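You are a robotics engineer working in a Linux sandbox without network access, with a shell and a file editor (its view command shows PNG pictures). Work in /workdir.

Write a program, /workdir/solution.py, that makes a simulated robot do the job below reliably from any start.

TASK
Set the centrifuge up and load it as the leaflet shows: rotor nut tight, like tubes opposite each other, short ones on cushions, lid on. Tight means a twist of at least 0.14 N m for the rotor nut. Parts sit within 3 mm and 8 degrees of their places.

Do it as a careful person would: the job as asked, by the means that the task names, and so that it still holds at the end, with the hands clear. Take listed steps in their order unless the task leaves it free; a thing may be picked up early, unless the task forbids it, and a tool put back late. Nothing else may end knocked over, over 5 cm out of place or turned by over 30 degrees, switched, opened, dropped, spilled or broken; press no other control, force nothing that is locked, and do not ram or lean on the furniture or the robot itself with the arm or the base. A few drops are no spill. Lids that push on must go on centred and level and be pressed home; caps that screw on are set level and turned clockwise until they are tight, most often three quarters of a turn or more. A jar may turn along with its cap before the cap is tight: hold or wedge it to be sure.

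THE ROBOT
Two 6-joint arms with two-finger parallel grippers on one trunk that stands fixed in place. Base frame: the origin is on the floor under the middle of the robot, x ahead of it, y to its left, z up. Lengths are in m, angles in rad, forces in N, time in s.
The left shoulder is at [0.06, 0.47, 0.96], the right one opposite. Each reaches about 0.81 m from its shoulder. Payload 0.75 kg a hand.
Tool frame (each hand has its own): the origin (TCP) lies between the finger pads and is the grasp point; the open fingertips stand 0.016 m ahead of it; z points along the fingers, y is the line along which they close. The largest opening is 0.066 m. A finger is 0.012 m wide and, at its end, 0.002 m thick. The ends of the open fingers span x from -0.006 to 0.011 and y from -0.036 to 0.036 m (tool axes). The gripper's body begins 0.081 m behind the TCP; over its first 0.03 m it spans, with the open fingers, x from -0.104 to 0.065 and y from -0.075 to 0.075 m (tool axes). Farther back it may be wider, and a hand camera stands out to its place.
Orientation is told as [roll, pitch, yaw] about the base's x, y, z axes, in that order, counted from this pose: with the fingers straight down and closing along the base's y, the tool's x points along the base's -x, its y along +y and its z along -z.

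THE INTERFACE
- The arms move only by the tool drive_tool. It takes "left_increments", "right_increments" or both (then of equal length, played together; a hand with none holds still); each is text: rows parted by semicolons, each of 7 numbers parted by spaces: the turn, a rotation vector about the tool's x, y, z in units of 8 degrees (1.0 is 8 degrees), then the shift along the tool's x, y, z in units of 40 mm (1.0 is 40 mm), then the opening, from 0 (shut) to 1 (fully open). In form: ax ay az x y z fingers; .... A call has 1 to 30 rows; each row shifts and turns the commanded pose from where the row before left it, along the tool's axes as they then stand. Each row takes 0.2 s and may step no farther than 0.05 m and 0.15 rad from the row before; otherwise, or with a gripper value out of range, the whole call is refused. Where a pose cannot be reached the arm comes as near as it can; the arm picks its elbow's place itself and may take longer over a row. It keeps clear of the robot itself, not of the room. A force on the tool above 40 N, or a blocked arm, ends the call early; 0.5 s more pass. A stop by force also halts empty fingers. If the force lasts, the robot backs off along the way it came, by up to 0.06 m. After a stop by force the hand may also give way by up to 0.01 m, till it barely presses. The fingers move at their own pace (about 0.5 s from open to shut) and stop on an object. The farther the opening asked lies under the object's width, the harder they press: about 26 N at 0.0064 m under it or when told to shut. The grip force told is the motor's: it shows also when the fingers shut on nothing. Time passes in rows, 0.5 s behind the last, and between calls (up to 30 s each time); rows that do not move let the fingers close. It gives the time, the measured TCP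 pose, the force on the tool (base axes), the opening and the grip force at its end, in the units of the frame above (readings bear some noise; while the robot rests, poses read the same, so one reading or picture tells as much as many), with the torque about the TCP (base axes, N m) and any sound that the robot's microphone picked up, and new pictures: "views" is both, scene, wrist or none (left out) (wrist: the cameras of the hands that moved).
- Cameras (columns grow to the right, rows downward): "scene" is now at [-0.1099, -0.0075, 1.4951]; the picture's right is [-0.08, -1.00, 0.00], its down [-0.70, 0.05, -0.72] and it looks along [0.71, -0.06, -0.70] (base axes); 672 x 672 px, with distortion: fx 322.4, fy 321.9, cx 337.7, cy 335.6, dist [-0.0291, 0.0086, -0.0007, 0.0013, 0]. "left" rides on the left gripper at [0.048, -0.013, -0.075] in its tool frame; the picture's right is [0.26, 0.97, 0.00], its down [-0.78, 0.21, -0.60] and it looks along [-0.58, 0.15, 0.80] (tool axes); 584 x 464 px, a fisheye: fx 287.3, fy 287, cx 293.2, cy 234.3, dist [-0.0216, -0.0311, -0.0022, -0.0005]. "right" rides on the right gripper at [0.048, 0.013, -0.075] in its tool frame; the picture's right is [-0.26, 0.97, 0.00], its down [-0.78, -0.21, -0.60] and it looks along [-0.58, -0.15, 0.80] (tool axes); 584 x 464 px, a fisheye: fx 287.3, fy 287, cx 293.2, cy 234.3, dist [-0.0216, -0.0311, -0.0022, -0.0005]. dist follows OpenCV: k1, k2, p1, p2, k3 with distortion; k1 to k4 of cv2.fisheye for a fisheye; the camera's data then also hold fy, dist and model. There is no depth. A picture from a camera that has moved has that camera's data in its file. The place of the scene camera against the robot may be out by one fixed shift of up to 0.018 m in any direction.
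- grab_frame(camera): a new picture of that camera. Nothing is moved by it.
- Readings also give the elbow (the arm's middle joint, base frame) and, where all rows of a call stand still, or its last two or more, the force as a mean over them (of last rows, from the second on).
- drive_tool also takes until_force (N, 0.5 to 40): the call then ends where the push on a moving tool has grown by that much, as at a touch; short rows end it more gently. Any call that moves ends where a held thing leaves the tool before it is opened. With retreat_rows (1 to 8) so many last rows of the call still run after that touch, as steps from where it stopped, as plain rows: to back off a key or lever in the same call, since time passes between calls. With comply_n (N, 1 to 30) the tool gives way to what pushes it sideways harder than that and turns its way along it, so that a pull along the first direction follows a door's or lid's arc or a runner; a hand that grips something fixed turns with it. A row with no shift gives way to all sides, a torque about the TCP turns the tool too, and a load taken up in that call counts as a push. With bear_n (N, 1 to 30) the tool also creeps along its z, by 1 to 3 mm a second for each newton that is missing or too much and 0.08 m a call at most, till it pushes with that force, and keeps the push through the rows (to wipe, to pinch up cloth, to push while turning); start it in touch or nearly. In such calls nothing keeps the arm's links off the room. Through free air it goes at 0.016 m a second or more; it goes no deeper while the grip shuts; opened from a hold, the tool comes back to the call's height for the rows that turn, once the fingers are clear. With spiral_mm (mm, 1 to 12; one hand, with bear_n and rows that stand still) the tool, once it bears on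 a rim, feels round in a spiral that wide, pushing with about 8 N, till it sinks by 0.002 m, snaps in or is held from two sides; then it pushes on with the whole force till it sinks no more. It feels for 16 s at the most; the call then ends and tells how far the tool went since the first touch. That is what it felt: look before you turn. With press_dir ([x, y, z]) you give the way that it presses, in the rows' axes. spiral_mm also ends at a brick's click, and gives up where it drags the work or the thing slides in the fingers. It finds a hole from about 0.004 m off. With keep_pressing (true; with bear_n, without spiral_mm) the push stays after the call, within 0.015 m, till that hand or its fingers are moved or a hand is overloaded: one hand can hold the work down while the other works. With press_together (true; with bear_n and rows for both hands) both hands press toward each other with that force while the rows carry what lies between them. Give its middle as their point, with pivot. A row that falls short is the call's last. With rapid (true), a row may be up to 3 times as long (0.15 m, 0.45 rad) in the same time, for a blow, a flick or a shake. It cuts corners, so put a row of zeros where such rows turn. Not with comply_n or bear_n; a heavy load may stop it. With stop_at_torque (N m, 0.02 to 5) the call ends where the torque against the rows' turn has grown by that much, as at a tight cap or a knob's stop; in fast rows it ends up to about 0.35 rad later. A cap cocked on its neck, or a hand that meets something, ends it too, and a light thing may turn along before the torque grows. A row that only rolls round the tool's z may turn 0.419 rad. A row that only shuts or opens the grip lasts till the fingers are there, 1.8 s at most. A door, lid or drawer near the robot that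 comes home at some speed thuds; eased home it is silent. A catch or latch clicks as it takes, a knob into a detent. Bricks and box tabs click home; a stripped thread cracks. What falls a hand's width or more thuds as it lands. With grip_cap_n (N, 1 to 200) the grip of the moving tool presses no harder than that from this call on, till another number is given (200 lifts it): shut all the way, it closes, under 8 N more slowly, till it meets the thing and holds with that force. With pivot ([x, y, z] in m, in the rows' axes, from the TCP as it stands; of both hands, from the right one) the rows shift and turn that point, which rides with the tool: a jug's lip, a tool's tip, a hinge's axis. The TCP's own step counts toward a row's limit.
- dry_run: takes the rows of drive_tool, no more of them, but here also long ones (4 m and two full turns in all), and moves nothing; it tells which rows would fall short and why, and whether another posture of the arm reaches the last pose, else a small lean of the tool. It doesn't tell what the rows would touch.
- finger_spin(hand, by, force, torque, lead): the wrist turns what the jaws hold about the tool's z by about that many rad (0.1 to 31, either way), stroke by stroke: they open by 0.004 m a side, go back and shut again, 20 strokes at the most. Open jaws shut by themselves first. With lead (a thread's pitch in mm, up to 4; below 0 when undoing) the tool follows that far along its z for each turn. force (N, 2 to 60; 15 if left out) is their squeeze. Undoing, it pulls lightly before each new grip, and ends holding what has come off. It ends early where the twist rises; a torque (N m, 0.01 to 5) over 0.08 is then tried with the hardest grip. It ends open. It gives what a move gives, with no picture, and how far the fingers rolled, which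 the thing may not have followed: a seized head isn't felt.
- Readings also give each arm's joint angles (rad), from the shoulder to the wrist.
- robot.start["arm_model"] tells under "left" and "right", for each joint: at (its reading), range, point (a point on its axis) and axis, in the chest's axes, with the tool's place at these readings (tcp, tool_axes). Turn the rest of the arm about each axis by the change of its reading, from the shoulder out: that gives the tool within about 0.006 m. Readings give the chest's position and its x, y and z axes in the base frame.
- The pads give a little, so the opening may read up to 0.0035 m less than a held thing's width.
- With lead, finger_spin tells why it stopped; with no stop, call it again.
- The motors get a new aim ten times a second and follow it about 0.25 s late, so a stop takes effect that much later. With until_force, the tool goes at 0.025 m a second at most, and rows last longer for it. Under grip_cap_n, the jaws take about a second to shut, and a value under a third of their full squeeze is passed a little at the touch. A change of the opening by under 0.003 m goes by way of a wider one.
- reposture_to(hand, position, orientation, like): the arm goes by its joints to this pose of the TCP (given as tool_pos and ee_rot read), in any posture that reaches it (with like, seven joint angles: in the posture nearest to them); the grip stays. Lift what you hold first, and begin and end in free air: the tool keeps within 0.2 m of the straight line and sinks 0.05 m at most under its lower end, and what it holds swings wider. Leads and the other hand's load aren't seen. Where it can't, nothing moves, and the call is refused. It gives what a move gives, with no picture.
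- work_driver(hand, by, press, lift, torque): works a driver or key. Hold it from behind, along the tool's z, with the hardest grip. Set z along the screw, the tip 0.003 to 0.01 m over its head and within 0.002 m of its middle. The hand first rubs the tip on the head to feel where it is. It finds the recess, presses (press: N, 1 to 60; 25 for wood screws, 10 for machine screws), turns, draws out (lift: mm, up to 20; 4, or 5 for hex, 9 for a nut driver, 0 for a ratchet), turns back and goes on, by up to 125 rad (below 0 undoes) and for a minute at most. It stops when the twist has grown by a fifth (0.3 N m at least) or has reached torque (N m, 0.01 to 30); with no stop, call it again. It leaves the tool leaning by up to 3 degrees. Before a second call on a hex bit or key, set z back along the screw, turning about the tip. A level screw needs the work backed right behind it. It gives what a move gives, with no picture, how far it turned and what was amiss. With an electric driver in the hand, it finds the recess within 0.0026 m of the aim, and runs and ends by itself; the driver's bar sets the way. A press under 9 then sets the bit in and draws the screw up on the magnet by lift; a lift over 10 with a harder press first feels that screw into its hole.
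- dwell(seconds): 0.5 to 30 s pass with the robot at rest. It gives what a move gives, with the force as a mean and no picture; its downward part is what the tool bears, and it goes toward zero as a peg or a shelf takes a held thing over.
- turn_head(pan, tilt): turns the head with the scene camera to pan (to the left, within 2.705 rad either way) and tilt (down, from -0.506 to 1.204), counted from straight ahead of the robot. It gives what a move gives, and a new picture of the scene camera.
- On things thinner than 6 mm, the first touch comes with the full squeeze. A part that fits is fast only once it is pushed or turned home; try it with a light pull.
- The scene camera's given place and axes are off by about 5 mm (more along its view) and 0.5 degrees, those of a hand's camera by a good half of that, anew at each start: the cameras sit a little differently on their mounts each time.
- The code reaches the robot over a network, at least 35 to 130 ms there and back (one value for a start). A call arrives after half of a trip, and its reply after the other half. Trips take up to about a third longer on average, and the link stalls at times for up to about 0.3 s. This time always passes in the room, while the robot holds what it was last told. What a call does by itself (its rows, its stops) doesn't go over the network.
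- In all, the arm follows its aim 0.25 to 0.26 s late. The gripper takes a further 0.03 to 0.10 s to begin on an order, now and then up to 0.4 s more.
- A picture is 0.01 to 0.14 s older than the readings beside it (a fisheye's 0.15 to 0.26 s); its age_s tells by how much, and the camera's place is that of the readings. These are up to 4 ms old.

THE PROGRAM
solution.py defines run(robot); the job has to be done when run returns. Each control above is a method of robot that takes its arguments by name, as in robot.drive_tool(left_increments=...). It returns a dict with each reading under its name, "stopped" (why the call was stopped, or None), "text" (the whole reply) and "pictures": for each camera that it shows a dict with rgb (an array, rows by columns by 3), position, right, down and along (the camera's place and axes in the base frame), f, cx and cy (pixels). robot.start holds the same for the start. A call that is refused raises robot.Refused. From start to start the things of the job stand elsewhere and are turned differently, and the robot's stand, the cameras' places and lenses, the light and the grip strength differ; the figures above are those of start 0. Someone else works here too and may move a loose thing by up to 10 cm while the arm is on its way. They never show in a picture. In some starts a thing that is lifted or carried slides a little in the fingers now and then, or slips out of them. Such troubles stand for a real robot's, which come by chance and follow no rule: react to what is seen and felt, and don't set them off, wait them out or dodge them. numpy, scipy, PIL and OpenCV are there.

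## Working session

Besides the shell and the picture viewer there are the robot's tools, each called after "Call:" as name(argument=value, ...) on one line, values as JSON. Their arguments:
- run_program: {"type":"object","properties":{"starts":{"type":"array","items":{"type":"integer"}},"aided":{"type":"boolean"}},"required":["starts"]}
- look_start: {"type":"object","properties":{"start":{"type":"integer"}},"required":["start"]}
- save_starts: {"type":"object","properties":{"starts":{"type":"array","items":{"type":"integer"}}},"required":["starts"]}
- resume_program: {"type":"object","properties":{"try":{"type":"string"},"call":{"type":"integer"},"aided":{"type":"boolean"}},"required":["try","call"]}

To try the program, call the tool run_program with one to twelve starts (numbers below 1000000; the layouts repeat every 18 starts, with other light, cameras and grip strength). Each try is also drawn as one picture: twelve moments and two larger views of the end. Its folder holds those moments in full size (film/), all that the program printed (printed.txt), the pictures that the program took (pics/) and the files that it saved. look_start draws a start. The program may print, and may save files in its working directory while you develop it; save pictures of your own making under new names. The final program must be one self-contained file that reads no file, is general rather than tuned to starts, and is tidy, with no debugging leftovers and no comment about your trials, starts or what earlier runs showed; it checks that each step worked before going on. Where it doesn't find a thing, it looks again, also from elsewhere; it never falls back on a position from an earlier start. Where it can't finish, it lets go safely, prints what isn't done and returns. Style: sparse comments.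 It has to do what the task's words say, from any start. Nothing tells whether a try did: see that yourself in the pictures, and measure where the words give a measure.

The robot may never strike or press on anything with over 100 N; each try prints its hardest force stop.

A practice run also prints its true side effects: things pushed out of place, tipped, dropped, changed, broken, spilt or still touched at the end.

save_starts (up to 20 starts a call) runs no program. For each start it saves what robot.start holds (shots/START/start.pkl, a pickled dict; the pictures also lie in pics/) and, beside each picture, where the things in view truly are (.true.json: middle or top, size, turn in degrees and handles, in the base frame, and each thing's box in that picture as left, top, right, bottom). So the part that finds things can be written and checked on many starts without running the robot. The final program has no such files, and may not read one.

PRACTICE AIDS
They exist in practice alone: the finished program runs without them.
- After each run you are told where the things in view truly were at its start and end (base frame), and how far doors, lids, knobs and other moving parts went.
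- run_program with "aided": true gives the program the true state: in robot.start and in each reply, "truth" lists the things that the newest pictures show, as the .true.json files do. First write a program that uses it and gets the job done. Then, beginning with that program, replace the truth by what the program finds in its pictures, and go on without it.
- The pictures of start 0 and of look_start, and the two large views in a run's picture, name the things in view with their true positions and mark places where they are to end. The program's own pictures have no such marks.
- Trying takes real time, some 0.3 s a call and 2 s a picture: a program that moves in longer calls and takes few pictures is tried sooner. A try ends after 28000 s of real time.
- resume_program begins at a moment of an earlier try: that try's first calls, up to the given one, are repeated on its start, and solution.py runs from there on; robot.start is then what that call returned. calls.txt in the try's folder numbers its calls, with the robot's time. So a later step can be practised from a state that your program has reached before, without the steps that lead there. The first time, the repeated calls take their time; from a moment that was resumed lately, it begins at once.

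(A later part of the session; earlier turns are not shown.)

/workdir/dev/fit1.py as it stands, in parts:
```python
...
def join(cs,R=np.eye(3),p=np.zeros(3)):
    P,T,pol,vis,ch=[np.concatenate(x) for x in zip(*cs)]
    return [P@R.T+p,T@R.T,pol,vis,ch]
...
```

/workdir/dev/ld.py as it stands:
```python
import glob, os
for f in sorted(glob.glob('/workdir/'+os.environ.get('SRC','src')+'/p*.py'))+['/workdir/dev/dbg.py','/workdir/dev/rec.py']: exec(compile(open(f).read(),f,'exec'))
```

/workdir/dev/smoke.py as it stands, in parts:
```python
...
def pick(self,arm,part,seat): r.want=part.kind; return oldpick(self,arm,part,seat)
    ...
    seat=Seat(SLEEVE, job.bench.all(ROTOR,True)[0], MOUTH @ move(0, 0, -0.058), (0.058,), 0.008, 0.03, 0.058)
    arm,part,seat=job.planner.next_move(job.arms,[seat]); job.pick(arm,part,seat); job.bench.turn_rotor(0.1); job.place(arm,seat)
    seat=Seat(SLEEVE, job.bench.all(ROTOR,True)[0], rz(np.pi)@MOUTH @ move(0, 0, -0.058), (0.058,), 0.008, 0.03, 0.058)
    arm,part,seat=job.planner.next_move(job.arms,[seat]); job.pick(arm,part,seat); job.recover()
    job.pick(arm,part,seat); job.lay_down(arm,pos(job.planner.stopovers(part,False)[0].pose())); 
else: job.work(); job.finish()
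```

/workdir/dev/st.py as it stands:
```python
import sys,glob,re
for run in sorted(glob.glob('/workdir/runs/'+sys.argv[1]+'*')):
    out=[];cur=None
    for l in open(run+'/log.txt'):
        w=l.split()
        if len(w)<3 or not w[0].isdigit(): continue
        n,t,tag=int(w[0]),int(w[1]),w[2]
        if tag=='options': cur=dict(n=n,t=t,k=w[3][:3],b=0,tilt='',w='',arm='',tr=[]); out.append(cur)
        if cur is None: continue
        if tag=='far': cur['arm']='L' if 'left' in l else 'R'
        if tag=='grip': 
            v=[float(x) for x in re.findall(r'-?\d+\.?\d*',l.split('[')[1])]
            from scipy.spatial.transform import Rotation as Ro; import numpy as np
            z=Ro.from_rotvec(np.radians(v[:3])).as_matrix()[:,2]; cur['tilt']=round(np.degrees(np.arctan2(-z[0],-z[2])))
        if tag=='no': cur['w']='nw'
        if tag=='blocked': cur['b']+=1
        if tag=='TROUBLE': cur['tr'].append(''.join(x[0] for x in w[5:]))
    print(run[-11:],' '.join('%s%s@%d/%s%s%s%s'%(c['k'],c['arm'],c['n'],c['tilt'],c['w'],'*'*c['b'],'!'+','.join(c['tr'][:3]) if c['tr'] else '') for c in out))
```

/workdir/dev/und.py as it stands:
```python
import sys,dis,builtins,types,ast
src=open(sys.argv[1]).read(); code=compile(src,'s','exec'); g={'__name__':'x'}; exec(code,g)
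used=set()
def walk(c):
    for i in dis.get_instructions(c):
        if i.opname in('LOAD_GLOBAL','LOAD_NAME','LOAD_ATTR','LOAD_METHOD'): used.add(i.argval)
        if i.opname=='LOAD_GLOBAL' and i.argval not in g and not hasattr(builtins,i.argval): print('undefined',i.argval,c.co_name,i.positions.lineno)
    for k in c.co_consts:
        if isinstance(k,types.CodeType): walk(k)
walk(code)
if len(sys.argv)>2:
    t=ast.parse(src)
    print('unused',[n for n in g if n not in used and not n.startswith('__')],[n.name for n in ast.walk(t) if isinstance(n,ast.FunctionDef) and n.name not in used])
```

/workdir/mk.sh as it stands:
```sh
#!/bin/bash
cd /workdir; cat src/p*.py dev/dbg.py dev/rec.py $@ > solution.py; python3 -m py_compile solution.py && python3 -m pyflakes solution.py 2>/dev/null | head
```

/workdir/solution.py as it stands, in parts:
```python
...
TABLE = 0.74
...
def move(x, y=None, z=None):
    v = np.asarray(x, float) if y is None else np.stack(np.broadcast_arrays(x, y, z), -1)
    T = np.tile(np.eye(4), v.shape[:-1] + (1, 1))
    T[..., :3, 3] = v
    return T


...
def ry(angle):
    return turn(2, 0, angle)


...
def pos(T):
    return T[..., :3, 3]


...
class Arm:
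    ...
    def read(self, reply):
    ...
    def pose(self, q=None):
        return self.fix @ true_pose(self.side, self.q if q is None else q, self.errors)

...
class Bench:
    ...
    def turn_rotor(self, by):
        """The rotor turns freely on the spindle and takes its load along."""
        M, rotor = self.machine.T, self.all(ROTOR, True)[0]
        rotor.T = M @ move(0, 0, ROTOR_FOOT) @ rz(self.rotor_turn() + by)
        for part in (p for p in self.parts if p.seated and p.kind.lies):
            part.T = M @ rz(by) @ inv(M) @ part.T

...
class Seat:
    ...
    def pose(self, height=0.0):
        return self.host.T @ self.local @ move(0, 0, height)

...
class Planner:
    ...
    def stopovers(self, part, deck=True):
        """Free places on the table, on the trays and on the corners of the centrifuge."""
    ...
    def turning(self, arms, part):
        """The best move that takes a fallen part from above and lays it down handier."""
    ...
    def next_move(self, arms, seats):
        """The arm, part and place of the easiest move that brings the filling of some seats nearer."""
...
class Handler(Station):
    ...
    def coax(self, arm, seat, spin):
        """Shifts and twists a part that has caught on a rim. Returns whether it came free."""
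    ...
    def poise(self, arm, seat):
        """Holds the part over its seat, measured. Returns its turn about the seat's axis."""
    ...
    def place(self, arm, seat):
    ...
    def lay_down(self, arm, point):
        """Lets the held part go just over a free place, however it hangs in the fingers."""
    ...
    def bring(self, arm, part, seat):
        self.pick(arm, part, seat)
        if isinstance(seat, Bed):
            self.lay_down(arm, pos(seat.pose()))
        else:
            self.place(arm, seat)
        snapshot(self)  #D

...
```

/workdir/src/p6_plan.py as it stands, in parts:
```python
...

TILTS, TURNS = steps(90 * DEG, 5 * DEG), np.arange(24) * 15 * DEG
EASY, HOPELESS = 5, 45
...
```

View /workdir/v/a.png

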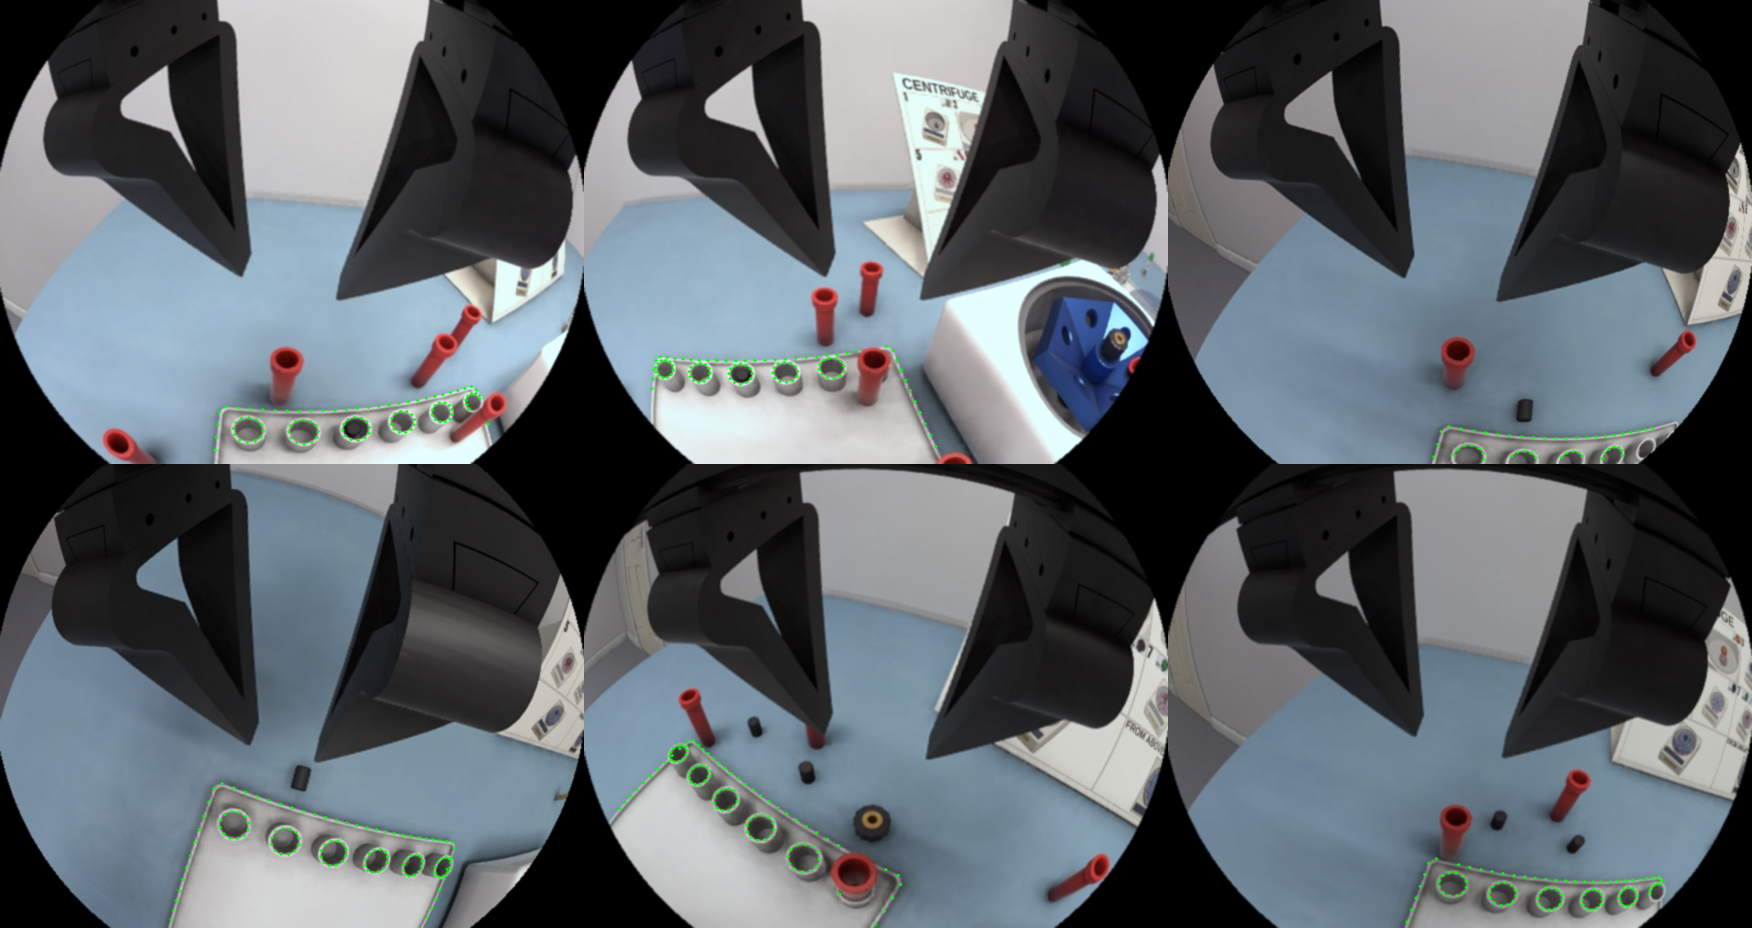

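```bash
cd /workdir; ./mk.sh; python3 dev/und.py solution.py; python3 - <<'E'
s=open('/workdir/dev/smoke.py').read()
s=s.replace("job.pick(arm,part,seat); job.bench.turn_rotor(0.1); job.place(arm,seat)","job.pick(arm,part,seat); job.bench.turn_rotor(0.1); job.coax(arm,seat,job.poise(arm,seat)); job.place(arm,seat)")
s=s.replace("    job.pick(arm,part,seat); job.lay_down(arm,pos(job.planner.stopovers(part,False)[0].pose())); ","    part.T=move(0.6,0.45,TABLE+0.011)@ry(np.pi/2); print(job.planner.next_move(job.arms,[seat])); job.bring(*job.planner.turning(job.arms,part)[1:])")
open('/workdir/dev/smoke.py','w').write(s)
E
(python3 dev/smoke.py 029_start20 372 x 2>&1 | grep -vE 'settle|lower|anchor|track' | cut -c1-220 | tail -32) ; python3 dev/smoke.py 029_start20 372 2>&1 | grep -E 'options|pairs|Trace|Error|TROUBLE|File' | cut -c1-150 | tail -12
```

```text
388    7    coax sle 0 V0 22.0 [ 1.8  0.  -4.9] [1.7 0. ] [-1.2  0.2 -2.1]
388    7 place sleeve 0.1 [ 0.94  0.62  1.17 -0.27  1.17 -1.08]
394    9   held 0.90 [80, 56, 80] [-0.  0.  0. -0.  0. -0.] to seat [   0.   -0. -165.    0.   -0.   80.]
404    9 turn back 38.4
411   10   after 0.90 [56, 56] [-0.  0. -0. -0.  0.  0.] [-0.  0.  0.]
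411   12 options sleeve [0.55 0.36 0.74] [(np.float64(0.1), 'l', 'sleeve', [0.357, 0.021, 0.778])]
413   13 far sleeve left 0.90 0.04 97 [  0.    0.    0.  550.2 361.7 741.6] [-0.7  0.1 -0. ]
413   13   grip 0.1 [ -20.9 -158.8    3.7   24.9    0.    69.8] [ 0.24  0.53  1.71 -0.01  0.56 -0.09]
415   13   near 0.90 99 [0. 0. 0.] [  0.    0.    0.  550.2 361.7 741.6]
419   13   shut 21.0 [ 0.   0.   0.  -0.  -0.2 -0. ]
421   14 place sleeve 0.2 [-0.08  0.13  2.3  -0.45  0.9   2.26]
426   14   held 0.90 [80, 80] [ 0.  0.  0.  0. -0.  0.] to seat [ -0.   -0.  135.    0.1   0.2  22. ]
434   15 options sleeve [0.69 0.53 0.74] [(np.float64(0.2), 'l', 'sleeve', [0.357, 0.021, 0.778])]
[<__main__.Arm object at 0x7f053cfcc1a0>, <__main__.Part object at 0x7f053f6d7360>, <__main__.Seat object at 0x7f053f6d76f0>]
436   16 far sleeve left 0.90 0.00 0 [  0.  90.   0. 600. 450. 751.] [0. 0. 0.]
436   16   grip inf [  0.   90.    0.  -58.3   0.   11.5] [ 0.06  1.99 -4.32 -3.19  2.18  3.1 ]
Traceback (most recent call last):
  File "/workdir/dev/smoke.py", line 44, in <module>
    part.T=move(0.6,0.45,TABLE+0.011)@ry(np.pi/2); print(job.planner.next_move(job.arms,[seat])); job.bring(*job.planner.turning(job.arms,part)[1:])
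                                                                                                  ~~~~~~~~~^^^^^^^^^^^^^^^^^^^^^^^^^^^^^^^^^^^^^^^^^
  File "/workdir/src/p8_job.py", line 274, in bring
    self.pick(arm, part, seat)
    ~~~~~~~~~^^^^^^^^^^^^^^^^^
  File "/workdir/dev/smoke.py", line 31, in pick
    def pick(self,arm,part,seat): r.want=part.kind; return oldpick(self,arm,part,seat)
                                                           ~~~~~~~^^^^^^^^^^^^^^^^^^^^
  File "/workdir/src/p8_job.py", line 44, in pick
    far, T = self.approach(arm, part, seat)
             ~~~~~~~~~~~~~^^^^^^^^^^^^^^^^^
  File "/workdir/src/p8_job.py", line 40, in approach
    raise Trouble('no grip was found on the %s' % kind.name)
Trouble: no grip was found on the sleeve
492   24 options sleeve [0.38 0.5  0.74] [(np.float64(0.3), 'l', 'sleeve', [0.497, 0.019, 0.778])]
523   28 options sleeve [0.27 0.37 0.75] [(np.float64(0.4), 'l', 'sleeve', [0.358, 0.102, 0.778])]
552   35 pairs [[0.87 1.66 2.35 0.9  0.87 0.88]
552   36 options cushion [0.59 0.46 0.74] [(np.float64(0.9), 'l', 'cushion', [0.497, 0.099, 0.78])]
578   40 options cushion [0.3  0.31 0.74] [(np.float64(1.0), 'l', 'cushion', [0.358, 0.021, 0.78])]
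604   47 options yellow tube [ 0.57 -0.23  0.74] [(np.float64(0.2), 'r', 'yellow tube', [0.429, 0.14, 0.78])]
634   53 options purple tube [ 0.57 -0.27  0.74] [(np.float64(0.4), 'r', 'purple tube', [0.496, 0.019, 0.78])]
664   58 options purple tube [ 0.57 -0.19  0.74] [(np.float64(0.5), 'r', 'purple tube', [0.359, 0.101, 0.78])]
693   63 options green tube [ 0.7  -0.32  0.74] [(np.float64(0.5), 'r', 'green tube', [0.489, 0.094, 0.797])]
721   68 options yellow tube [ 0.56 -0.15  0.74] [(np.float64(1.0), 'r', 'yellow tube', [0.427, -0.02, 0.78])]
751   72 options green tube [ 0.75 -0.26  0.74] [(np.float64(1.7), 'r', 'green tube', [0.367, 0.026, 0.797])]
779   75 options lid [ 0.42 -0.21  0.74] [(np.float64(0.8), 'r', 'lid', [0.428, 0.06, 0.833])]
```

```bash
cd /workdir; sed -i 's/TILTS, TURNS = steps(90 \* DEG, 5 \* DEG)/TILTS, TURNS = steps(130 * DEG, 5 * DEG)/' src/p6_plan.py; ./mk.sh; (python3 dev/smoke.py 029_start20 372 x 2>&1 | grep -vE 'settle|lower|anchor|track' | cut -c1-220 | tail -8); python3 dev/plan.py 14 3; cp solution.py dev/sol_031.py
```

```text
421   11 place sleeve 0.2 [-0.08  0.13  2.3  -0.45  0.9   2.26]
426   12   held 0.90 [80, 80] [ 0.  0.  0.  0. -0.  0.] to seat [ -0.   -0.  135.    0.1   0.2  22. ]
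434   13 options sleeve [0.69 0.53 0.74] [(np.float64(0.2), 'l', 'sleeve', [0.357, 0.021, 0.778])]
[<__main__.Arm object at 0x7fd6dbe141a0>, <__main__.Part object at 0x7fd6de48f360>, <__main__.Seat object at 0x7fd6de48f6f0>]
436   13 far sleeve left 0.90 0.00 71 [  0.  90.   0. 600. 450. 751.] [0. 0. 0.]
436   13   grip 0.4 [  0.  -65.    0.   59.9   0.  -14.7] [ 0.07  0.88  1.27 -0.08  0.57  0.05]
438   13   near 0.90 64 [0. 0. 0.] [  0.  90.   0. 600. 450. 751.]
442   13   shut 21.0 [ 0.  -0.   0.  -0.1 -0.5 -0.1]
L14 cus:l1.1/10/e2.46,1.04 cus:l2.8/75/e1.48,1.33 46s
L3 [(damp, [5.3, 5.3, 5.3, 5.3, 5.3, 5.3, 5.3])] dam:l16.1/50/e0.86,1.41>[ 0.37 -0.04] rot:l9.3/40/e1.49,0.60 sle:l0.5/40/e0.99,1.54>[ 0.37 -0.04] sle:l3.4/55/e0.76,1.42>[ 0.37 -0.04] cus:r1.4/10/e0.84,1.44 cus:l0.2/15/e1.89,1.04>[ 0.37 -0.04] cus:r0.8/10/e1.35,1.26 66s
```

Call:
run_program(starts=[54,55,56,57,58,64,66,67,68,71], aided=true)

```text
start 54: the program ran to its end; ended at 1199 s after 797 calls; force stops 0; side effects: none; picture: runs/031_start54/film.png
truly, at the start (base frame, m): centrifuge middle [0.469, -0.041, 0.794], turned 85.0 degrees; damper ring middle [0.692, 0.284, 0.745], turned 60.0 degrees; rotor middle [0.422, 0.291, 0.767], turned 90.0 degrees; tube sleeve middle [0.723, 0.424, 0.773], turned -112.0 degrees; yellow-capped tube middle [0.613, -0.255, 0.785], turned -90.0 degrees; tube sleeve middle [0.709, 0.127, 0.773], turned 128.0 degrees; purple-capped tube middle [0.613, -0.375, 0.785], turned -90.0 degrees; tube sleeve middle [0.606, 0.42, 0.773], turned 8.0 degrees; tube cushion middle [0.301, 0.335, 0.75], turned 108.0 degrees; short green-capped tube middle [0.72, -0.369, 0.771], turned 11.0 degrees; tube sleeve middle [0.656, 0.154, 0.773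], turned -25.0 degrees; yellow-capped tube middle [0.613, -0.335, 0.785], turned -90.0 degrees; tube sleeve middle [0.517, 0.152, 0.777], turned 126.0 degrees; purple-capped tube middle [0.613, -0.295, 0.785], turned -90.0 degrees; tube sleeve middle [0.759, 0.324, 0.773], turned 33.0 degrees; tube cushion middle [0.405, 0.416, 0.75], turned 53.0 degrees
truly, at the end (base frame, m): centrifuge middle [0.468, -0.042, 0.794], turned 85.0 degrees; rotor middle [0.443, -0.04, 0.815], turned -34.0 degrees; tube sleeve middle [0.386, -0.068, 0.806], turned -135.0 degrees; yellow-capped tube middle [0.395, -0.008, 0.815], turned -99.0 degrees; tube sleeve middle [0.39, -0.004, 0.806], turned 94.0 degrees; purple-capped tube middle [0.392, -0.065, 0.815], turned 10.0 degrees; tube sleeve middle [0.439, -0.103, 0.806], turned -71.0 degrees; short green-capped tube middle [0.439, -0.092, 0.824], turned 29.0 degrees; tube sleeve middle [0.501, -0.012, 0.806], turned -91.0 degrees; yellow-capped tube middle [0.491, -0.071, 0.815], turned 3.0 degrees; tube sleeve middle [0.496, -0.075, 0.806], turned 126.0 degrees; purple-capped tube middle [0.495, -0.014, 0.815], turned 65.0 degrees; tube sleeve middle [0.447, 0.024, 0.806], turned -11.0 degrees; short green-capped tube middle [0.446, 0.012, 0.824], turned 159.0 degrees; centrifuge lid middle [0.444, -0.039, 0.864], turned -66.0 degrees; rotor nut middle [0.443, -0.039, 0.841], turned -30.0 degrees

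start 55: the program ran to its end; ended at 1668 s after 1040 calls; force stops 0; side effects: none; picture: runs/031_start55/film.png
truly, at the start (base frame, m): centrifuge middle [0.425, -0.136, 0.794], turned -87.0 degrees; damper ring middle [0.645, 0.057, 0.745], turned 80.0 degrees; rotor middle [0.44, 0.185, 0.767], turned -90.0 degrees; tube sleeve middle [0.666, 0.324, 0.773], turned -13.0 degrees; yellow-capped tube middle [0.563, -0.355, 0.785], turned -90.0 degrees; tube sleeve middle [0.536, 0.338, 0.773], turned 75.0 degrees; purple-capped tube middle [0.563, -0.475, 0.785], turned -90.0 degrees; tube sleeve middle [0.675, 0.136, 0.773], turned 10.0 degrees; tube cushion middle [0.266, 0.247, 0.75], turned 43.0 degrees; short green-capped tube middle [0.624, -0.498, 0.771], turned -33.0 degrees; tube sleeve middle [0.666, 0.189, 0.773], turned 98.0 degrees; yellow-capped tube middle [0.563, -0.435, 0.785], turned -90.0 degrees; tube sleeve middle [0.435, 0.08, 0.777], turned 95.0 degrees; purple-capped tube middle [0.563, -0.395, 0.785], turned -90.0 degrees; tube sleeve middle [0.617, -0.035, 0.773], turned -37.0 degrees; tube cushion middle [0.291, 0.057, 0.754], turned 24.0 degrees
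truly, at the end (base frame, m): centrifuge middle [0.392, -0.141, 0.794], turned -85.0 degrees; rotor middle [0.417, -0.138, 0.815], turned -23.0 degrees; tube sleeve middle [0.358, -0.113, 0.806], turned -93.0 degrees; yellow-capped tube middle [0.364, -0.116, 0.816], turned -89.0 degrees; tube sleeve middle [0.409, -0.075, 0.806], turned -28.0 degrees; purple-capped tube middle [0.371, -0.173, 0.815], turned -39.0 degrees; tube sleeve middle [0.366, -0.177, 0.806], turned 22.0 degrees; short green-capped tube middle [0.41, -0.087, 0.824], turned -66.0 degrees; tube sleeve middle [0.468, -0.1, 0.806], turned 19.0 degrees; yellow-capped tube middle [0.47, -0.161, 0.815], turned 25.0 degrees; tube sleeve middle [0.425, -0.202, 0.806], turned 104.0 degrees; purple-capped tube middle [0.463, -0.104, 0.815], turned 71.0 degrees; tube sleeve middle [0.476, -0.163, 0.806], turned 96.0 degrees; short green-capped tube middle [0.424, -0.19, 0.824], turned 167.0 degrees; centrifuge lid middle [0.418, -0.137, 0.864], turned -54.0 degrees; rotor nut middle [0.417, -0.138, 0.841], turned 150.0 degrees
the fingers missed the cushion

start 56: the program ran to its end; ended at 1289 s after 853 calls; force stops 0; side effects: none; picture: runs/031_start56/film.png
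truly, at the start (base frame, m): centrifuge middle [0.435, 0.057, 0.794], turned -94.0 degrees; damper ring middle [0.619, 0.264, 0.745], turned 121.0 degrees; rotor middle [0.415, 0.384, 0.767], turned -90.0 degrees; tube sleeve middle [0.696, 0.525, 0.773], turned -141.0 degrees; yellow-capped tube middle [0.563, -0.155, 0.785], turned -90.0 degrees; tube sleeve middle [0.547, 0.354, 0.777], turned -121.0 degrees; purple-capped tube middle [0.563, -0.275, 0.785], turned -90.0 degrees; tube sleeve middle [0.61, 0.512, 0.773], turned -96.0 degrees; tube cushion middle [0.304, 0.31, 0.754], turned -64.0 degrees; short green-capped tube middle [0.74, -0.263, 0.771], turned -4.0 degrees; tube sleeve middle [0.647, 0.029, 0.773], turned 36.0 degrees; yellow-capped tube middle [0.563, -0.235, 0.785], turned -90.0 degrees; tube sleeve middle [0.382, 0.498, 0.773], turned 94.0 degrees; purple-capped tube middle [0.563, -0.195, 0.785], turned -90.0 degrees; tube sleeve middle [0.269, 0.369, 0.777], turned -142.0 degrees; tube cushion middle [0.594, 0.449, 0.75], turned 143.0 degrees
truly, at the end (base frame, m): centrifuge middle [0.399, 0.059, 0.794], turned -95.0 degrees; rotor middle [0.424, 0.057, 0.815], turned -156.0 degrees; tube sleeve middle [0.372, 0.095, 0.806], turned 166.0 degrees; yellow-capped tube middle [0.417, 0.0, 0.816], turned -17.0 degrees; tube sleeve middle [0.365, 0.031, 0.806], turned -135.0 degrees; purple-capped tube middle [0.378, 0.091, 0.815], turned -131.0 degrees; tube sleeve middle [0.431, 0.121, 0.806], turned -158.0 degrees; short green-capped tube middle [0.376, 0.036, 0.824], turned 37.0 degrees; tube sleeve middle [0.417, -0.006, 0.806], turned 42.0 degrees; yellow-capped tube middle [0.43, 0.114, 0.815], turned -63.0 degrees; tube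 sleeve middle [0.475, 0.02, 0.806], turned -92.0 degrees; purple-capped tube middle [0.47, 0.024, 0.815], turned -63.0 degrees; tube sleeve middle [0.482, 0.083, 0.806], turned -127.0 degrees; short green-capped tube middle [0.472, 0.079, 0.824], turned 124.0 degrees; centrifuge lid middle [0.425, 0.056, 0.864], turned 26.0 degrees; rotor nut middle [0.424, 0.057, 0.841], turned 96.0 degrees

start 57: the program ran to its end; ended at 1423 s after 927 calls; force stops 0; side effects: none; picture: runs/031_start57/film.png
truly, at the start (base frame, m): centrifuge middle [0.435, -0.13, 0.794], turned -90.0 degrees; damper ring middle [0.653, 0.078, 0.745], turned -50.0 degrees; rotor middle [0.44, 0.185, 0.767], turned -90.0 degrees; tube sleeve middle [0.608, 0.264, 0.773], turned -68.0 degrees; yellow-capped tube middle [0.557, -0.357, 0.785], turned -90.0 degrees; tube sleeve middle [0.372, 0.337, 0.773], turned 32.0 degrees; purple-capped tube middle [0.557, -0.477, 0.785], turned -90.0 degrees; tube sleeve middle [0.629, -0.139, 0.773], turned -74.0 degrees; tube cushion middle [0.342, 0.069, 0.754], turned 12.0 degrees; short green-capped tube middle [0.71, -0.414, 0.771], turned 99.0 degrees; tube sleeve middle [0.641, 0.001, 0.773], turned -75.0 degrees; yellow-capped tube middle [0.557, -0.437, 0.785], turned -90.0 degrees; tube sleeve middle [0.432, 0.018, 0.773], turned -46.0 degrees; purple-capped tube middle [0.557, -0.397, 0.785], turned -90.0 degrees; tube sleeve middle [0.663, 0.143, 0.773], turned -123.0 degrees; tube cushion middle [0.482, 0.323, 0.75], turned 71.0 degrees
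truly, at the end (base frame, m): centrifuge middle [0.435, -0.13, 0.794], turned -90.0 degrees; rotor middle [0.46, -0.13, 0.815], turned 153.0 degrees; tube sleeve middle [0.403, -0.102, 0.806], turned -122.0 degrees; yellow-capped tube middle [0.508, -0.099, 0.815], turned 66.0 degrees; tube sleeve middle [0.456, -0.066, 0.806], turned -146.0 degrees; purple-capped tube middle [0.463, -0.187, 0.815], turned -70.0 degrees; tube sleeve middle [0.464, -0.194, 0.806], turned -26.0 degrees; short green-capped tube middle [0.414, -0.107, 0.824], turned 110.0 degrees; tube sleeve middle [0.514, -0.095, 0.806], turned -84.0 degrees; yellow-capped tube middle [0.412, -0.162, 0.816], turned -86.0 degrees; tube sleeve middle [0.518, -0.158, 0.806], turned 22.0 degrees; purple-capped tube middle [0.457, -0.073, 0.815], turned -135.0 degrees; tube sleeve middle [0.407, -0.165, 0.806], turned -151.0 degrees; short green-capped tube middle [0.507, -0.153, 0.824], turned -115.0 degrees; centrifuge lid middle [0.461, -0.129, 0.864], turned -82.0 degrees; rotor nut middle [0.46, -0.13, 0.841], turned 119.0 degrees
the sleeve is not where it was
the fingers missed the sleeve

start 58: the program ran to its end; ended at 1386 s after 937 calls; force stops 60, the hardest at 48 N; side effects: none; picture: runs/031_start58/film.png
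truly, at the start (base frame, m): centrifuge middle [0.415, 0.069, 0.794], turned -87.0 degrees; damper ring middle [0.4, 0.561, 0.745], turned -174.0 degrees; rotor middle [0.449, 0.376, 0.767], turned 175.0 degrees; tube sleeve middle [0.653, 0.302, 0.773], turned 148.0 degrees; yellow-capped tube middle [0.563, -0.148, 0.785], turned -89.0 degrees; tube sleeve middle [0.763, 0.432, 0.773], turned -41.0 degrees; purple-capped tube middle [0.565, -0.268, 0.785], turned -89.0 degrees; tube sleeve middle [0.639, 0.18, 0.773], turned -163.0 degrees; tube cushion middle [0.293, 0.425, 0.754], turned 20.0 degrees; short green-capped tube middle [0.627, -0.286, 0.771], turned 33.0 degrees; tube sleeve middle [0.651, -0.016, 0.773], turned 33.0 degrees; yellow-capped tube middle [0.564, -0.228, 0.785], turned -89.0 degrees; tube sleeve middle [0.269, 0.373, 0.773], turned -163.0 degrees; purple-capped tube middle [0.563, -0.188, 0.785], turned -89.0 degrees; tube sleeve middle [0.661, 0.356, 0.773], turned 130.0 degrees; tube cushion middle [0.469, 0.22, 0.75], turned -77.0 degrees
truly, at the end (base frame, m): centrifuge middle [0.415, 0.069, 0.794], turned -86.0 degrees; rotor middle [0.44, 0.07, 0.815], turned 156.0 degrees; tube sleeve middle [0.492, 0.107, 0.806], turned 62.0 degrees; yellow-capped tube middle [0.434, 0.128, 0.816], turned -132.0 degrees; tube sleeve middle [0.381, 0.097, 0.806], turned -80.0 degrees; purple-capped tube middle [0.331, -0.431, 0.747], turned 177.0 degrees; tube sleeve middle [0.433, 0.134, 0.806], turned 177.0 degrees; short green-capped tube middle [0.482, 0.1, 0.824], turned 86.0 degrees; tube sleeve middle [0.446, 0.007, 0.806], turned 48.0 degrees; yellow-capped tube middle [0.564, -0.228, 0.785], turned -89.0 degrees; tube sleeve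 middle [0.498, 0.044, 0.806], turned 165.0 degrees; purple-capped tube middle [0.492, 0.047, 0.815], turned -43.0 degrees; tube sleeve middle [0.388, 0.033, 0.806], turned 125.0 degrees; short green-capped tube middle [0.703, -0.358, 0.771], turned -173.0 degrees; centrifuge lid middle [0.415, -0.211, 0.774], turned -89.0 degrees; rotor nut middle [0.439, 0.071, 0.841], turned 39.0 degrees
the rotor slipped out of the fingers
no grip was found on the sleeve
no hand can get at the sleeve
the fingers missed the sleeve
the purple tube could not be held over its place
the purple tube is not where it was
the right arm was stopped on its way
the right arm was stopped on its way
the right arm was stopped on its way
the right arm was stopped on its way
the right arm was stopped on its way
the right arm was stopped on its way
the right arm was stopped on its way
the right arm was stopped on its way
the right arm was stopped on its way
the right arm was stopped on its way
the right arm was stopped on its way
the right arm was stopped on its way
the right arm was stopped on its way
the right arm was stopped on its way
the right arm was stopped on its way
the right arm was stopped on its way
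the right arm was stopped on its way
the right arm was stopped on its way
the right arm was stopped on its way
the right arm was stopped on its way
Not done: the tubes the right arm was stopped on its way

start 64: the program ran to its end; ended at 1200 s after 798 calls; force stops 0; side effects: none; picture: runs/031_start64/film.png
truly, at the start (base frame, m): centrifuge middle [0.418, -0.049, 0.794], turned -89.0 degrees; damper ring middle [0.425, 0.156, 0.749], turned 82.0 degrees; rotor middle [0.44, 0.285, 0.767], turned -90.0 degrees; tube sleeve middle [0.651, 0.319, 0.773], turned 32.0 degrees; yellow-capped tube middle [0.563, -0.255, 0.785], turned -90.0 degrees; tube sleeve middle [0.402, 0.428, 0.773], turned -148.0 degrees; purple-capped tube middle [0.563, -0.375, 0.785], turned -90.0 degrees; tube sleeve middle [0.646, 0.126, 0.773], turned 85.0 degrees; tube cushion middle [0.561, 0.216, 0.754], turned -113.0 degrees; short green-capped tube middle [0.607, -0.4, 0.771], turned -92.0 degrees; tube sleeve middle [0.359, 0.171, 0.777], turned 83.0 degrees; yellow-capped tube middle [0.563, -0.335, 0.785], turned -90.0 degrees; tube sleeve middle [0.648, 0.26, 0.773], turned 41.0 degrees; purple-capped tube middle [0.563, -0.295, 0.785], turned -90.0 degrees; tube sleeve middle [0.663, -0.098, 0.773], turned 170.0 degrees; tube cushion middle [0.613, 0.417, 0.75], turned -153.0 degrees
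truly, at the end (base frame, m): centrifuge middle [0.419, -0.049, 0.794], turned -89.0 degrees; rotor middle [0.444, -0.048, 0.815], turned 153.0 degrees; tube sleeve middle [0.447, -0.112, 0.806], turned -32.0 degrees; yellow-capped tube middle [0.495, -0.074, 0.815], turned -10.0 degrees; tube sleeve middle [0.44, 0.016, 0.806], turned -94.0 degrees; purple-capped tube middle [0.395, -0.079, 0.815], turned 31.0 degrees; tube sleeve middle [0.39, -0.083, 0.806], turned 92.0 degrees; short green-capped tube middle [0.446, -0.1, 0.824], turned -13.0 degrees; tube sleeve middle [0.5, -0.077, 0.806], turned 97.0 degrees; yellow-capped tube middle [0.393, -0.022, 0.815], turned -43.0 degrees; tube sleeve middle [0.498, -0.013, 0.806], turned -7.0 degrees; purple-capped tube middle [0.492, -0.017, 0.816], turned 51.0 degrees; tube sleeve middle [0.387, -0.019, 0.806], turned 130.0 degrees; short green-capped tube middle [0.441, 0.004, 0.824], turned -29.0 degrees; centrifuge lid middle [0.445, -0.047, 0.864], turned -73.0 degrees; rotor nut middle [0.444, -0.048, 0.841], turned 19.0 degrees

start 66: the program ran to its end; ended at 1210 s after 798 calls; force stops 0; side effects: none; picture: runs/031_start66/film.png
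truly, at the start (base frame, m): centrifuge middle [0.42, -0.052, 0.794], turned -89.0 degrees; damper ring middle [0.465, 0.428, 0.745], turned 14.0 degrees; rotor middle [0.413, 0.264, 0.767], turned -90.0 degrees; tube sleeve middle [0.671, 0.371, 0.773], turned 115.0 degrees; yellow-capped tube middle [0.555, -0.256, 0.785], turned -88.0 degrees; tube sleeve middle [0.636, 0.081, 0.773], turned 87.0 degrees; purple-capped tube middle [0.56, -0.376, 0.785], turned -88.0 degrees; tube sleeve middle [0.627, 0.004, 0.773], turned 100.0 degrees; tube cushion middle [0.52, 0.158, 0.754], turned -122.0 degrees; short green-capped tube middle [0.607, -0.274, 0.771], turned -156.0 degrees; tube sleeve middle [0.651, 0.303, 0.773], turned 87.0 degrees; yellow-capped tube middle [0.558, -0.336, 0.785], turned -88.0 degrees; tube sleeve middle [0.689, 0.232, 0.773], turned -17.0 degrees; purple-capped tube middle [0.556, -0.296, 0.785], turned -88.0 degrees; tube sleeve middle [0.594, 0.353, 0.773], turned 154.0 degrees; tube cushion middle [0.518, 0.226, 0.754], turned -86.0 degrees
truly, at the end (base frame, m): centrifuge middle [0.398, -0.053, 0.794], turned -89.0 degrees; rotor middle [0.423, -0.053, 0.815], turned 150.0 degrees; tube sleeve middle [0.423, 0.011, 0.806], turned 1.0 degrees; yellow-capped tube middle [0.374, -0.024, 0.815], turned -91.0 degrees; tube sleeve middle [0.368, -0.085, 0.806], turned 106.0 degrees; purple-capped tube middle [0.373, -0.082, 0.816], turned 18.0 degrees; tube sleeve middle [0.368, -0.021, 0.806], turned 93.0 degrees; short green-capped tube middle [0.423, -0.105, 0.824], turned -128.0 degrees; tube sleeve middle [0.423, -0.117, 0.806], turned -5.0 degrees; yellow-capped tube middle [0.473, -0.082, 0.816], turned 8.0 degrees;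 tube sleeve middle [0.478, -0.021, 0.806], turned -90.0 degrees; purple-capped tube middle [0.473, -0.024, 0.816], turned 70.0 degrees; tube sleeve middle [0.478, -0.086, 0.806], turned 141.0 degrees; short green-capped tube middle [0.424, -0.001, 0.824], turned 27.0 degrees; centrifuge lid middle [0.424, -0.052, 0.864], turned -56.0 degrees; rotor nut middle [0.423, -0.053, 0.841], turned -170.0 degrees

start 67: the program ran to its end; ended at 1429 s after 980 calls; force stops 0; side effects: none; picture: runs/031_start67/film.png
truly, at the start (base frame, m): centrifuge middle [0.44, -0.052, 0.794], turned -91.0 degrees; damper ring middle [0.302, 0.23, 0.749], turned -5.0 degrees; rotor middle [0.44, 0.285, 0.767], turned -90.0 degrees; tube sleeve middle [0.658, 0.071, 0.773], turned -129.0 degrees; yellow-capped tube middle [0.563, -0.255, 0.785], turned -90.0 degrees; tube sleeve middle [0.488, 0.118, 0.773], turned 10.0 degrees; purple-capped tube middle [0.563, -0.375, 0.785], turned -90.0 degrees; tube sleeve middle [0.675, 0.257, 0.773], turned 172.0 degrees; tube cushion middle [0.441, 0.419, 0.75], turned 76.0 degrees; short green-capped tube middle [0.632, -0.415, 0.771], turned -88.0 degrees; tube sleeve middle [0.322, 0.365, 0.777], turned 80.0 degrees; yellow-capped tube middle [0.563, -0.335, 0.785], turned -90.0 degrees; tube sleeve middle [0.556, 0.442, 0.773], turned -143.0 degrees; purple-capped tube middle [0.563, -0.295, 0.785], turned -90.0 degrees; tube sleeve middle [0.657, -0.013, 0.773], turned 119.0 degrees; tube cushion middle [0.616, 0.096, 0.75], turned -159.0 degrees
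truly, at the end (base frame, m): centrifuge middle [0.4, -0.051, 0.794], turned -88.0 degrees; rotor middle [0.425, -0.049, 0.815], turned 154.0 degrees; tube sleeve middle [0.42, 0.014, 0.806], turned -153.0 degrees; yellow-capped tube middle [0.373, -0.024, 0.815], turned -87.0 degrees; tube sleeve middle [0.43, -0.113, 0.806], turned -43.0 degrees; purple-capped tube middle [0.377, -0.082, 0.816], turned -132.0 degrees; tube sleeve middle [0.372, -0.085, 0.806], turned 171.0 degrees; short green-capped tube middle [0.429, -0.102, 0.824], turned -18.0 degrees; tube sleeve middle [0.478, -0.013, 0.806], turned -84.0 degrees; yellow-capped tube middle [0.477, -0.075, 0.816], turned 11.0 degrees; tube sleeve middle [0.483, -0.077, 0.806], turned -166.0 degrees; purple-capped tube middle [0.473, -0.017, 0.815], turned 58.0 degrees; tube sleeve middle [0.368, -0.021, 0.806], turned 140.0 degrees; short green-capped tube middle [0.421, 0.003, 0.824], turned 164.0 degrees; centrifuge lid middle [0.426, -0.049, 0.864], turned -57.0 degrees; rotor nut middle [0.425, -0.05, 0.841], turned 29.0 degrees
the sleeve would not go in

start 68: the program ran to its end; ended at 1220 s after 817 calls; force stops 0; side effects: none; picture: runs/031_start68/film.png
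truly, at the start (base frame, m): centrifuge middle [0.422, -0.034, 0.794], turned -85.0 degrees; damper ring middle [0.487, 0.429, 0.745], turned 27.0 degrees; rotor middle [0.425, 0.279, 0.767], turned -88.0 degrees; tube sleeve middle [0.645, 0.221, 0.773], turned 41.0 degrees; yellow-capped tube middle [0.563, -0.255, 0.785], turned -90.0 degrees; tube sleeve middle [0.302, 0.253, 0.777], turned 20.0 degrees; purple-capped tube middle [0.563, -0.375, 0.785], turned -90.0 degrees; tube sleeve middle [0.319, 0.383, 0.773], turned -16.0 degrees; tube cushion middle [0.6, 0.314, 0.746], turned 94.0 degrees; short green-capped tube middle [0.671, -0.165, 0.771], turned 49.0 degrees; tube sleeve middle [0.617, 0.38, 0.773], turned -167.0 degrees; yellow-capped tube middle [0.563, -0.335, 0.785], turned -90.0 degrees; tube sleeve middle [0.312, 0.154, 0.777], turned -104.0 degrees; purple-capped tube middle [0.563, -0.295, 0.785], turned -90.0 degrees; tube sleeve middle [0.654, 0.16, 0.773], turned 112.0 degrees; tube cushion middle [0.274, 0.349, 0.754], turned 69.0 degrees
truly, at the end (base frame, m): centrifuge middle [0.422, -0.034, 0.794], turned -85.0 degrees; rotor middle [0.448, -0.032, 0.815], turned 157.0 degrees; tube sleeve middle [0.397, -0.071, 0.806], turned 93.0 degrees; yellow-capped tube middle [0.501, -0.054, 0.815], turned 11.0 degrees; tube sleeve middle [0.439, 0.032, 0.806], turned -110.0 degrees; purple-capped tube middle [0.402, -0.067, 0.815], turned 41.0 degrees; tube sleeve middle [0.507, -0.057, 0.806], turned -105.0 degrees; short green-capped tube middle [0.441, 0.02, 0.824], turned -20.0 degrees; tube sleeve middle [0.455, -0.096, 0.806], turned 132.0 degrees; yellow-capped tube middle [0.395, -0.01, 0.815], turned -73.0 degrees; tube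 sleeve middle [0.389, -0.007, 0.806], turned -143.0 degrees; purple-capped tube middle [0.493, 0.003, 0.815], turned -29.0 degrees; tube sleeve middle [0.498, 0.007, 0.806], turned 53.0 degrees; short green-capped tube middle [0.454, -0.084, 0.824], turned 67.0 degrees; centrifuge lid middle [0.448, -0.031, 0.864], turned -69.0 degrees; rotor nut middle [0.447, -0.032, 0.841], turned -62.0 degrees
the damper ring is not where it was

start 71: the program ran to its end; ended at 234 s after 99 calls; force stops 0; side effects: none; picture: runs/031_start71/film.png
truly, at the start (base frame, m): centrifuge middle [0.417, 0.075, 0.794], turned -96.0 degrees; damper ring middle [0.594, 0.521, 0.745], turned 25.0 degrees; rotor middle [0.44, 0.385, 0.767], turned -90.0 degrees; tube sleeve middle [0.66, 0.289, 0.773], turned -49.0 degrees; yellow-capped tube middle [0.563, -0.155, 0.785], turned -90.0 degrees; tube sleeve middle [0.458, 0.552, 0.773], turned -35.0 degrees; purple-capped tube middle [0.563, -0.275, 0.785], turned -90.0 degrees; tube sleeve middle [0.389, 0.513, 0.773], turned -158.0 degrees; tube cushion middle [0.481, 0.281, 0.754], turned -105.0 degrees; short green-capped tube middle [0.645, 0.197, 0.771], turned 132.0 degrees; tube sleeve middle [0.637, 0.39, 0.773], turned 86.0 degrees; yellow-capped tube middle [0.563, -0.235, 0.785], turned -90.0 degrees; tube sleeve middle [0.325, 0.26, 0.777], turned -95.0 degrees; purple-capped tube middle [0.563, -0.195, 0.785], turned -90.0 degrees; tube sleeve middle [0.658, -0.009, 0.773], turned 109.0 degrees; tube cushion middle [0.259, 0.263, 0.75], turned -95.0 degrees
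truly, at the end (base frame, m): centrifuge middle [0.343, 0.076, 0.794], turned -93.0 degrees; damper ring middle [0.594, 0.521, 0.745], turned 25.0 degrees; rotor middle [0.44, 0.385, 0.767], turned -90.0 degrees; tube sleeve middle [0.66, 0.289, 0.773], turned -49.0 degrees; yellow-capped tube middle [0.563, -0.155, 0.785], turned -90.0 degrees; tube sleeve middle [0.458, 0.552, 0.773], turned -35.0 degrees; purple-capped tube middle [0.563, -0.275, 0.785], turned -90.0 degrees; tube sleeve middle [0.389, 0.513, 0.773], turned -158.0 degrees; tube cushion middle [0.481, 0.281, 0.754], turned -105.0 degrees; short green-capped tube middle [0.645, 0.197, 0.771], turned 132.0 degrees; tube sleeve middle [0.637, 0.39, 0.773], turned 86.0 degrees; yellow-capped tube middle [0.563, -0.235, 0.785], turned -90.0 degrees; tube sleeve middle [0.325, 0.26, 0.777], turned -95.0 degrees; purple-capped tube middle [0.563, -0.195, 0.785], turned -90.0 degrees; tube sleeve middle [0.658, -0.009, 0.773], turned 109.0 degrees; tube cushion middle [0.259, 0.263, 0.75], turned -95.0 degrees
no grip was found on the sleeve
no hand can get at the sleeve
no hand can get at the sleeve
no hand can get at the sleeve
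Not done: finding the things no hand can get at the sleeve
```

```bash
cd /workdir; python3 dev/st.py 031 | cut -c1-480; tail -qn1 runs/031*/log.txt; cat > dev/cx.py <<'E'
import sys,glob,re,collections
ev=[]
for run in sorted(glob.glob('/workdir/runs/'+sys.argv[1]+'*')):
    for l in open(run+'/log.txt'):
        w=l.split()
        if len(w)>3 and w[2]=='coax':
            v=[float(x) for x in l.split('[')[1].split(']')[0].split()]
            if w[4]=='0': ev.append([run[-2:],w[0],w[3],float(w[6]),[]])
            ev[-1][4].append((w[5],v[2]<-2.5))
st=collections.defaultdict(lambda:[0,0])
for e in ev:
    for v,ok in e[4]: k=(e[2],'deep' if e[3]<-2.8 else 'rim',v); st[k][0]+=ok; st[k][1]+=1
print('; '.join('%s@%s %s %.0f %s%s'%(e[0],e[1],e[2],e[3],''.join(v[1] for v,_ in e[4]),'+' if e[4][-1][1] else '-') for e in ev))
for k in sorted(st): print(k,st[k])
E
python3 dev/cx.py 031
```

```text
031_start54 damL@58/-30 rotL@97/30 rotL@133/25 sleL@283/15 sleL@315/40 sleL@349/40 sleL@381/20 sleL@417/55 sleL@452/60* cusL@503/15 cusL@535/55 yelR@565/20 yelR@598/25 purR@630/15 greR@662/15 greR@692/35 purR@720/40 lidR@753/15
031_start55 damL@180/50 damR@205/-5 rotL@242/40 rotL@279/45 sleR@428/20** sleR@531/35 sleL@567/50 sleL@602/50 sleL@635/65 sleL@675/65 cusR@705/10!mtc cusR@721/10 cusL@750/20 cusR@774/10 purR@808/20 greR@840/25 yelR@869/15 greR@901/15 yelR@928/15 purR@958/15 lidR@992/-5
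031_start56 damL@152/15 rotL@189/5 rotL@224/5 sleL@368/20 sleL@401/25 sleL@432/15 sleL@463/30 sleL@494/10 sleL@528/20 cusL@558/10 cusL@590/10 yelR@617/15 purR@650/35 purR@684/35 greR@717/25 yelR@749/55 greR@779/55 lidR@808/30
031_start57 damL@58/50 damR@83/5 rotL@119/40 rotL@155/45 sleR@294/20 sleL@326/55 sleL@361/75 sleL@391/70 sleR@423/10!inwiw sleL@435/20 sleR@458/20 sleL@490/65 sleR@515/20!mts sleR@527/20* cusR@607/10 cusL@634/20 cusR@657/10 purR@693/20 purR@723/15 yelR@754/15 greR@786/30 yelR@815/30 greR@845/35 lidR@874/0
031_start58 damL@59/5 rotL@96/5!sootf rotL@110/5 rotL@144/-10 sleL@291/25 sleL@323/25 sleL@355/30 sleL@387/15 sleL@420/40 sleR@461/-55!wfots sle@463/!cgats sleR@465/55!mts sleR@479/55 cusL@514/10 cusL@543/10 greR@570/15 purR@601/35 yelR@633/25 purR@667/40!tcnbhoip purR@689/40!tinwiw pur@697/!awsoiw pur@709/!awsoiw pur@721/!awsoiw pur@733/!awsoiw pur@745/!awsoiw pur@757/!awsoiw pur@769/!awsoiw pur@781/!awsoiw pur@793/!awsoiw pur@805/!awsoiw pur@817/!awsoiw pur@829/!awsoiw pur@
031_start64 damL@55/20 rotL@93/30 rotL@126/30 sleL@288/15 sleL@320/20 sleL@355/35 sleL@386/40 sleL@420/50 sleR@448/45 cusL@480/55 cusL@506/10 yelR@536/20 purR@568/15 greR@600/20 yelR@629/25 greR@659/30 purR@688/40 lidR@719/10*
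031_start66 damL@83/20 rotL@119/25 rotL@152/30 sleL@298/15 sleL@330/20 sleL@361/35 sleL@393/40 sleL@430/50 sleL@460/50 cusL@494/15 cusL@521/15 cusR@543/10 yelR@572/15 yelR@603/20 greR@635/20 purR@664/15 greR@696/25 purR@724/40 lidR@754/10
031_start67 damL@244/20 rotL@281/25 rotL@314/25 sleR@471/15 sleL@501/15 sleL@532/20 sleL@564/35 sleL@598/35 sleL@630/50 cusL@662/10 cusL@695/35 cusR@718/10 yelR@746/20 yelR@779/15 greR@811/10 greR@839/25 purR@870/15 purR@902/35 lidR@934/10
031_start68 damL@58/20!rinwiw damL@66/20 rotL@105/25 rotL@140/25 sleL@317/20 sleL@353/35 sleL@387/35 sleL@420/15 sleR@452/40 sleL@488/50 cusL@526/10 cusL@554/75 yelR@584/20 purR@615/10 yelR@647/25 purR@679/45 greR@710/35 greR@740/45 lidR@771/15
031_start71 
797 2559 end: 797 calls 170 pics, 2560 s, 2350 s waiting
1040 3363 end: 1040 calls 195 pics, 3363 s, 3067 s waiting
853 2631 end: 853 calls 169 pics, 2632 s, 2385 s waiting
924 3045 end: 924 calls 196 pics, 3046 s, 2767 s waiting
937 2627 end: 937 calls 148 pics, 2628 s, 2338 s waiting
798 2594 end: 798 calls 168 pics, 2594 s, 2359 s waiting
798 2518 end: 798 calls 168 pics, 2519 s, 2258 s waiting
980 2939 end: 980 calls 184 pics, 2939 s, 2659 s waiting
817 2600 end: 817 calls 166 pics, 2600 s, 2375 s waiting
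 99  443 end: 99 calls 27 pics, 443 s, 343 s waiting
54@407 sle -4 1+; 54@442 sle -4 2+; 54@474 sle -4 0+; 54@493 sle -4 1+; 54@559 cus -4 2+; 55@267 rot 1 1+; 55@302 rot -0 22+; 55@449 sle -1 00001111-; 55@477 sle -1 11112222-; 55@514 sle -3 222200+; 55@556 sle -4 00+; 55@590 sle -4 1+; 55@659 sle -4 2222+; 55@1013 lid -2 0+; 56@391 sle -3 0+; 57@144 rot -5 0+; 57@317 sle -5 1+; 57@351 sle -3 2+; 57@414 sle -4 0+; 57@550 sle 0 11112222-; 57@590 sle -4 22220+; 57@895 lid -4 000-; 58@346 sle -4 0+; 58@410 sle -2 1+; 58@446 sle -3 2222+; 58@504 sle -4 00+; 64@310 sle -4 0+; 64@345 sle -4 1+; 64@410 sle -4 2+; 64@471 sle -3 0+; 64@744 lid -4 11112222-; 66@418 sle -4 22+; 67@653 sle -3 2+; 68@341 sle -4 22+; 68@441 sle -3 00+; 68@478 sle -2 1+; 68@512 sle 1 2+; 68@515 sle -4 00+; 68@579 cus -4 1+
('cus', 'deep', 'V1') [1, 1]
('cus', 'deep', 'V2') [1, 1]
('lid', 'deep', 'V0') [0, 3]
('lid', 'deep', 'V1') [0, 4]
('lid', 'deep', 'V2') [0, 4]
('lid', 'rim', 'V0') [1, 1]
('rot', 'deep', 'V0') [1, 1]
('rot', 'rim', 'V1') [1, 1]
('rot', 'rim', 'V2') [1, 2]
('sle', 'deep', 'V0') [12, 17]
('sle', 'deep', 'V1') [5, 5]
('sle', 'deep', 'V2') [8, 24]
('sle', 'rim', 'V0') [0, 4]
('sle', 'rim', 'V1') [2, 14]
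('sle', 'rim', 'V2') [1, 9]
```

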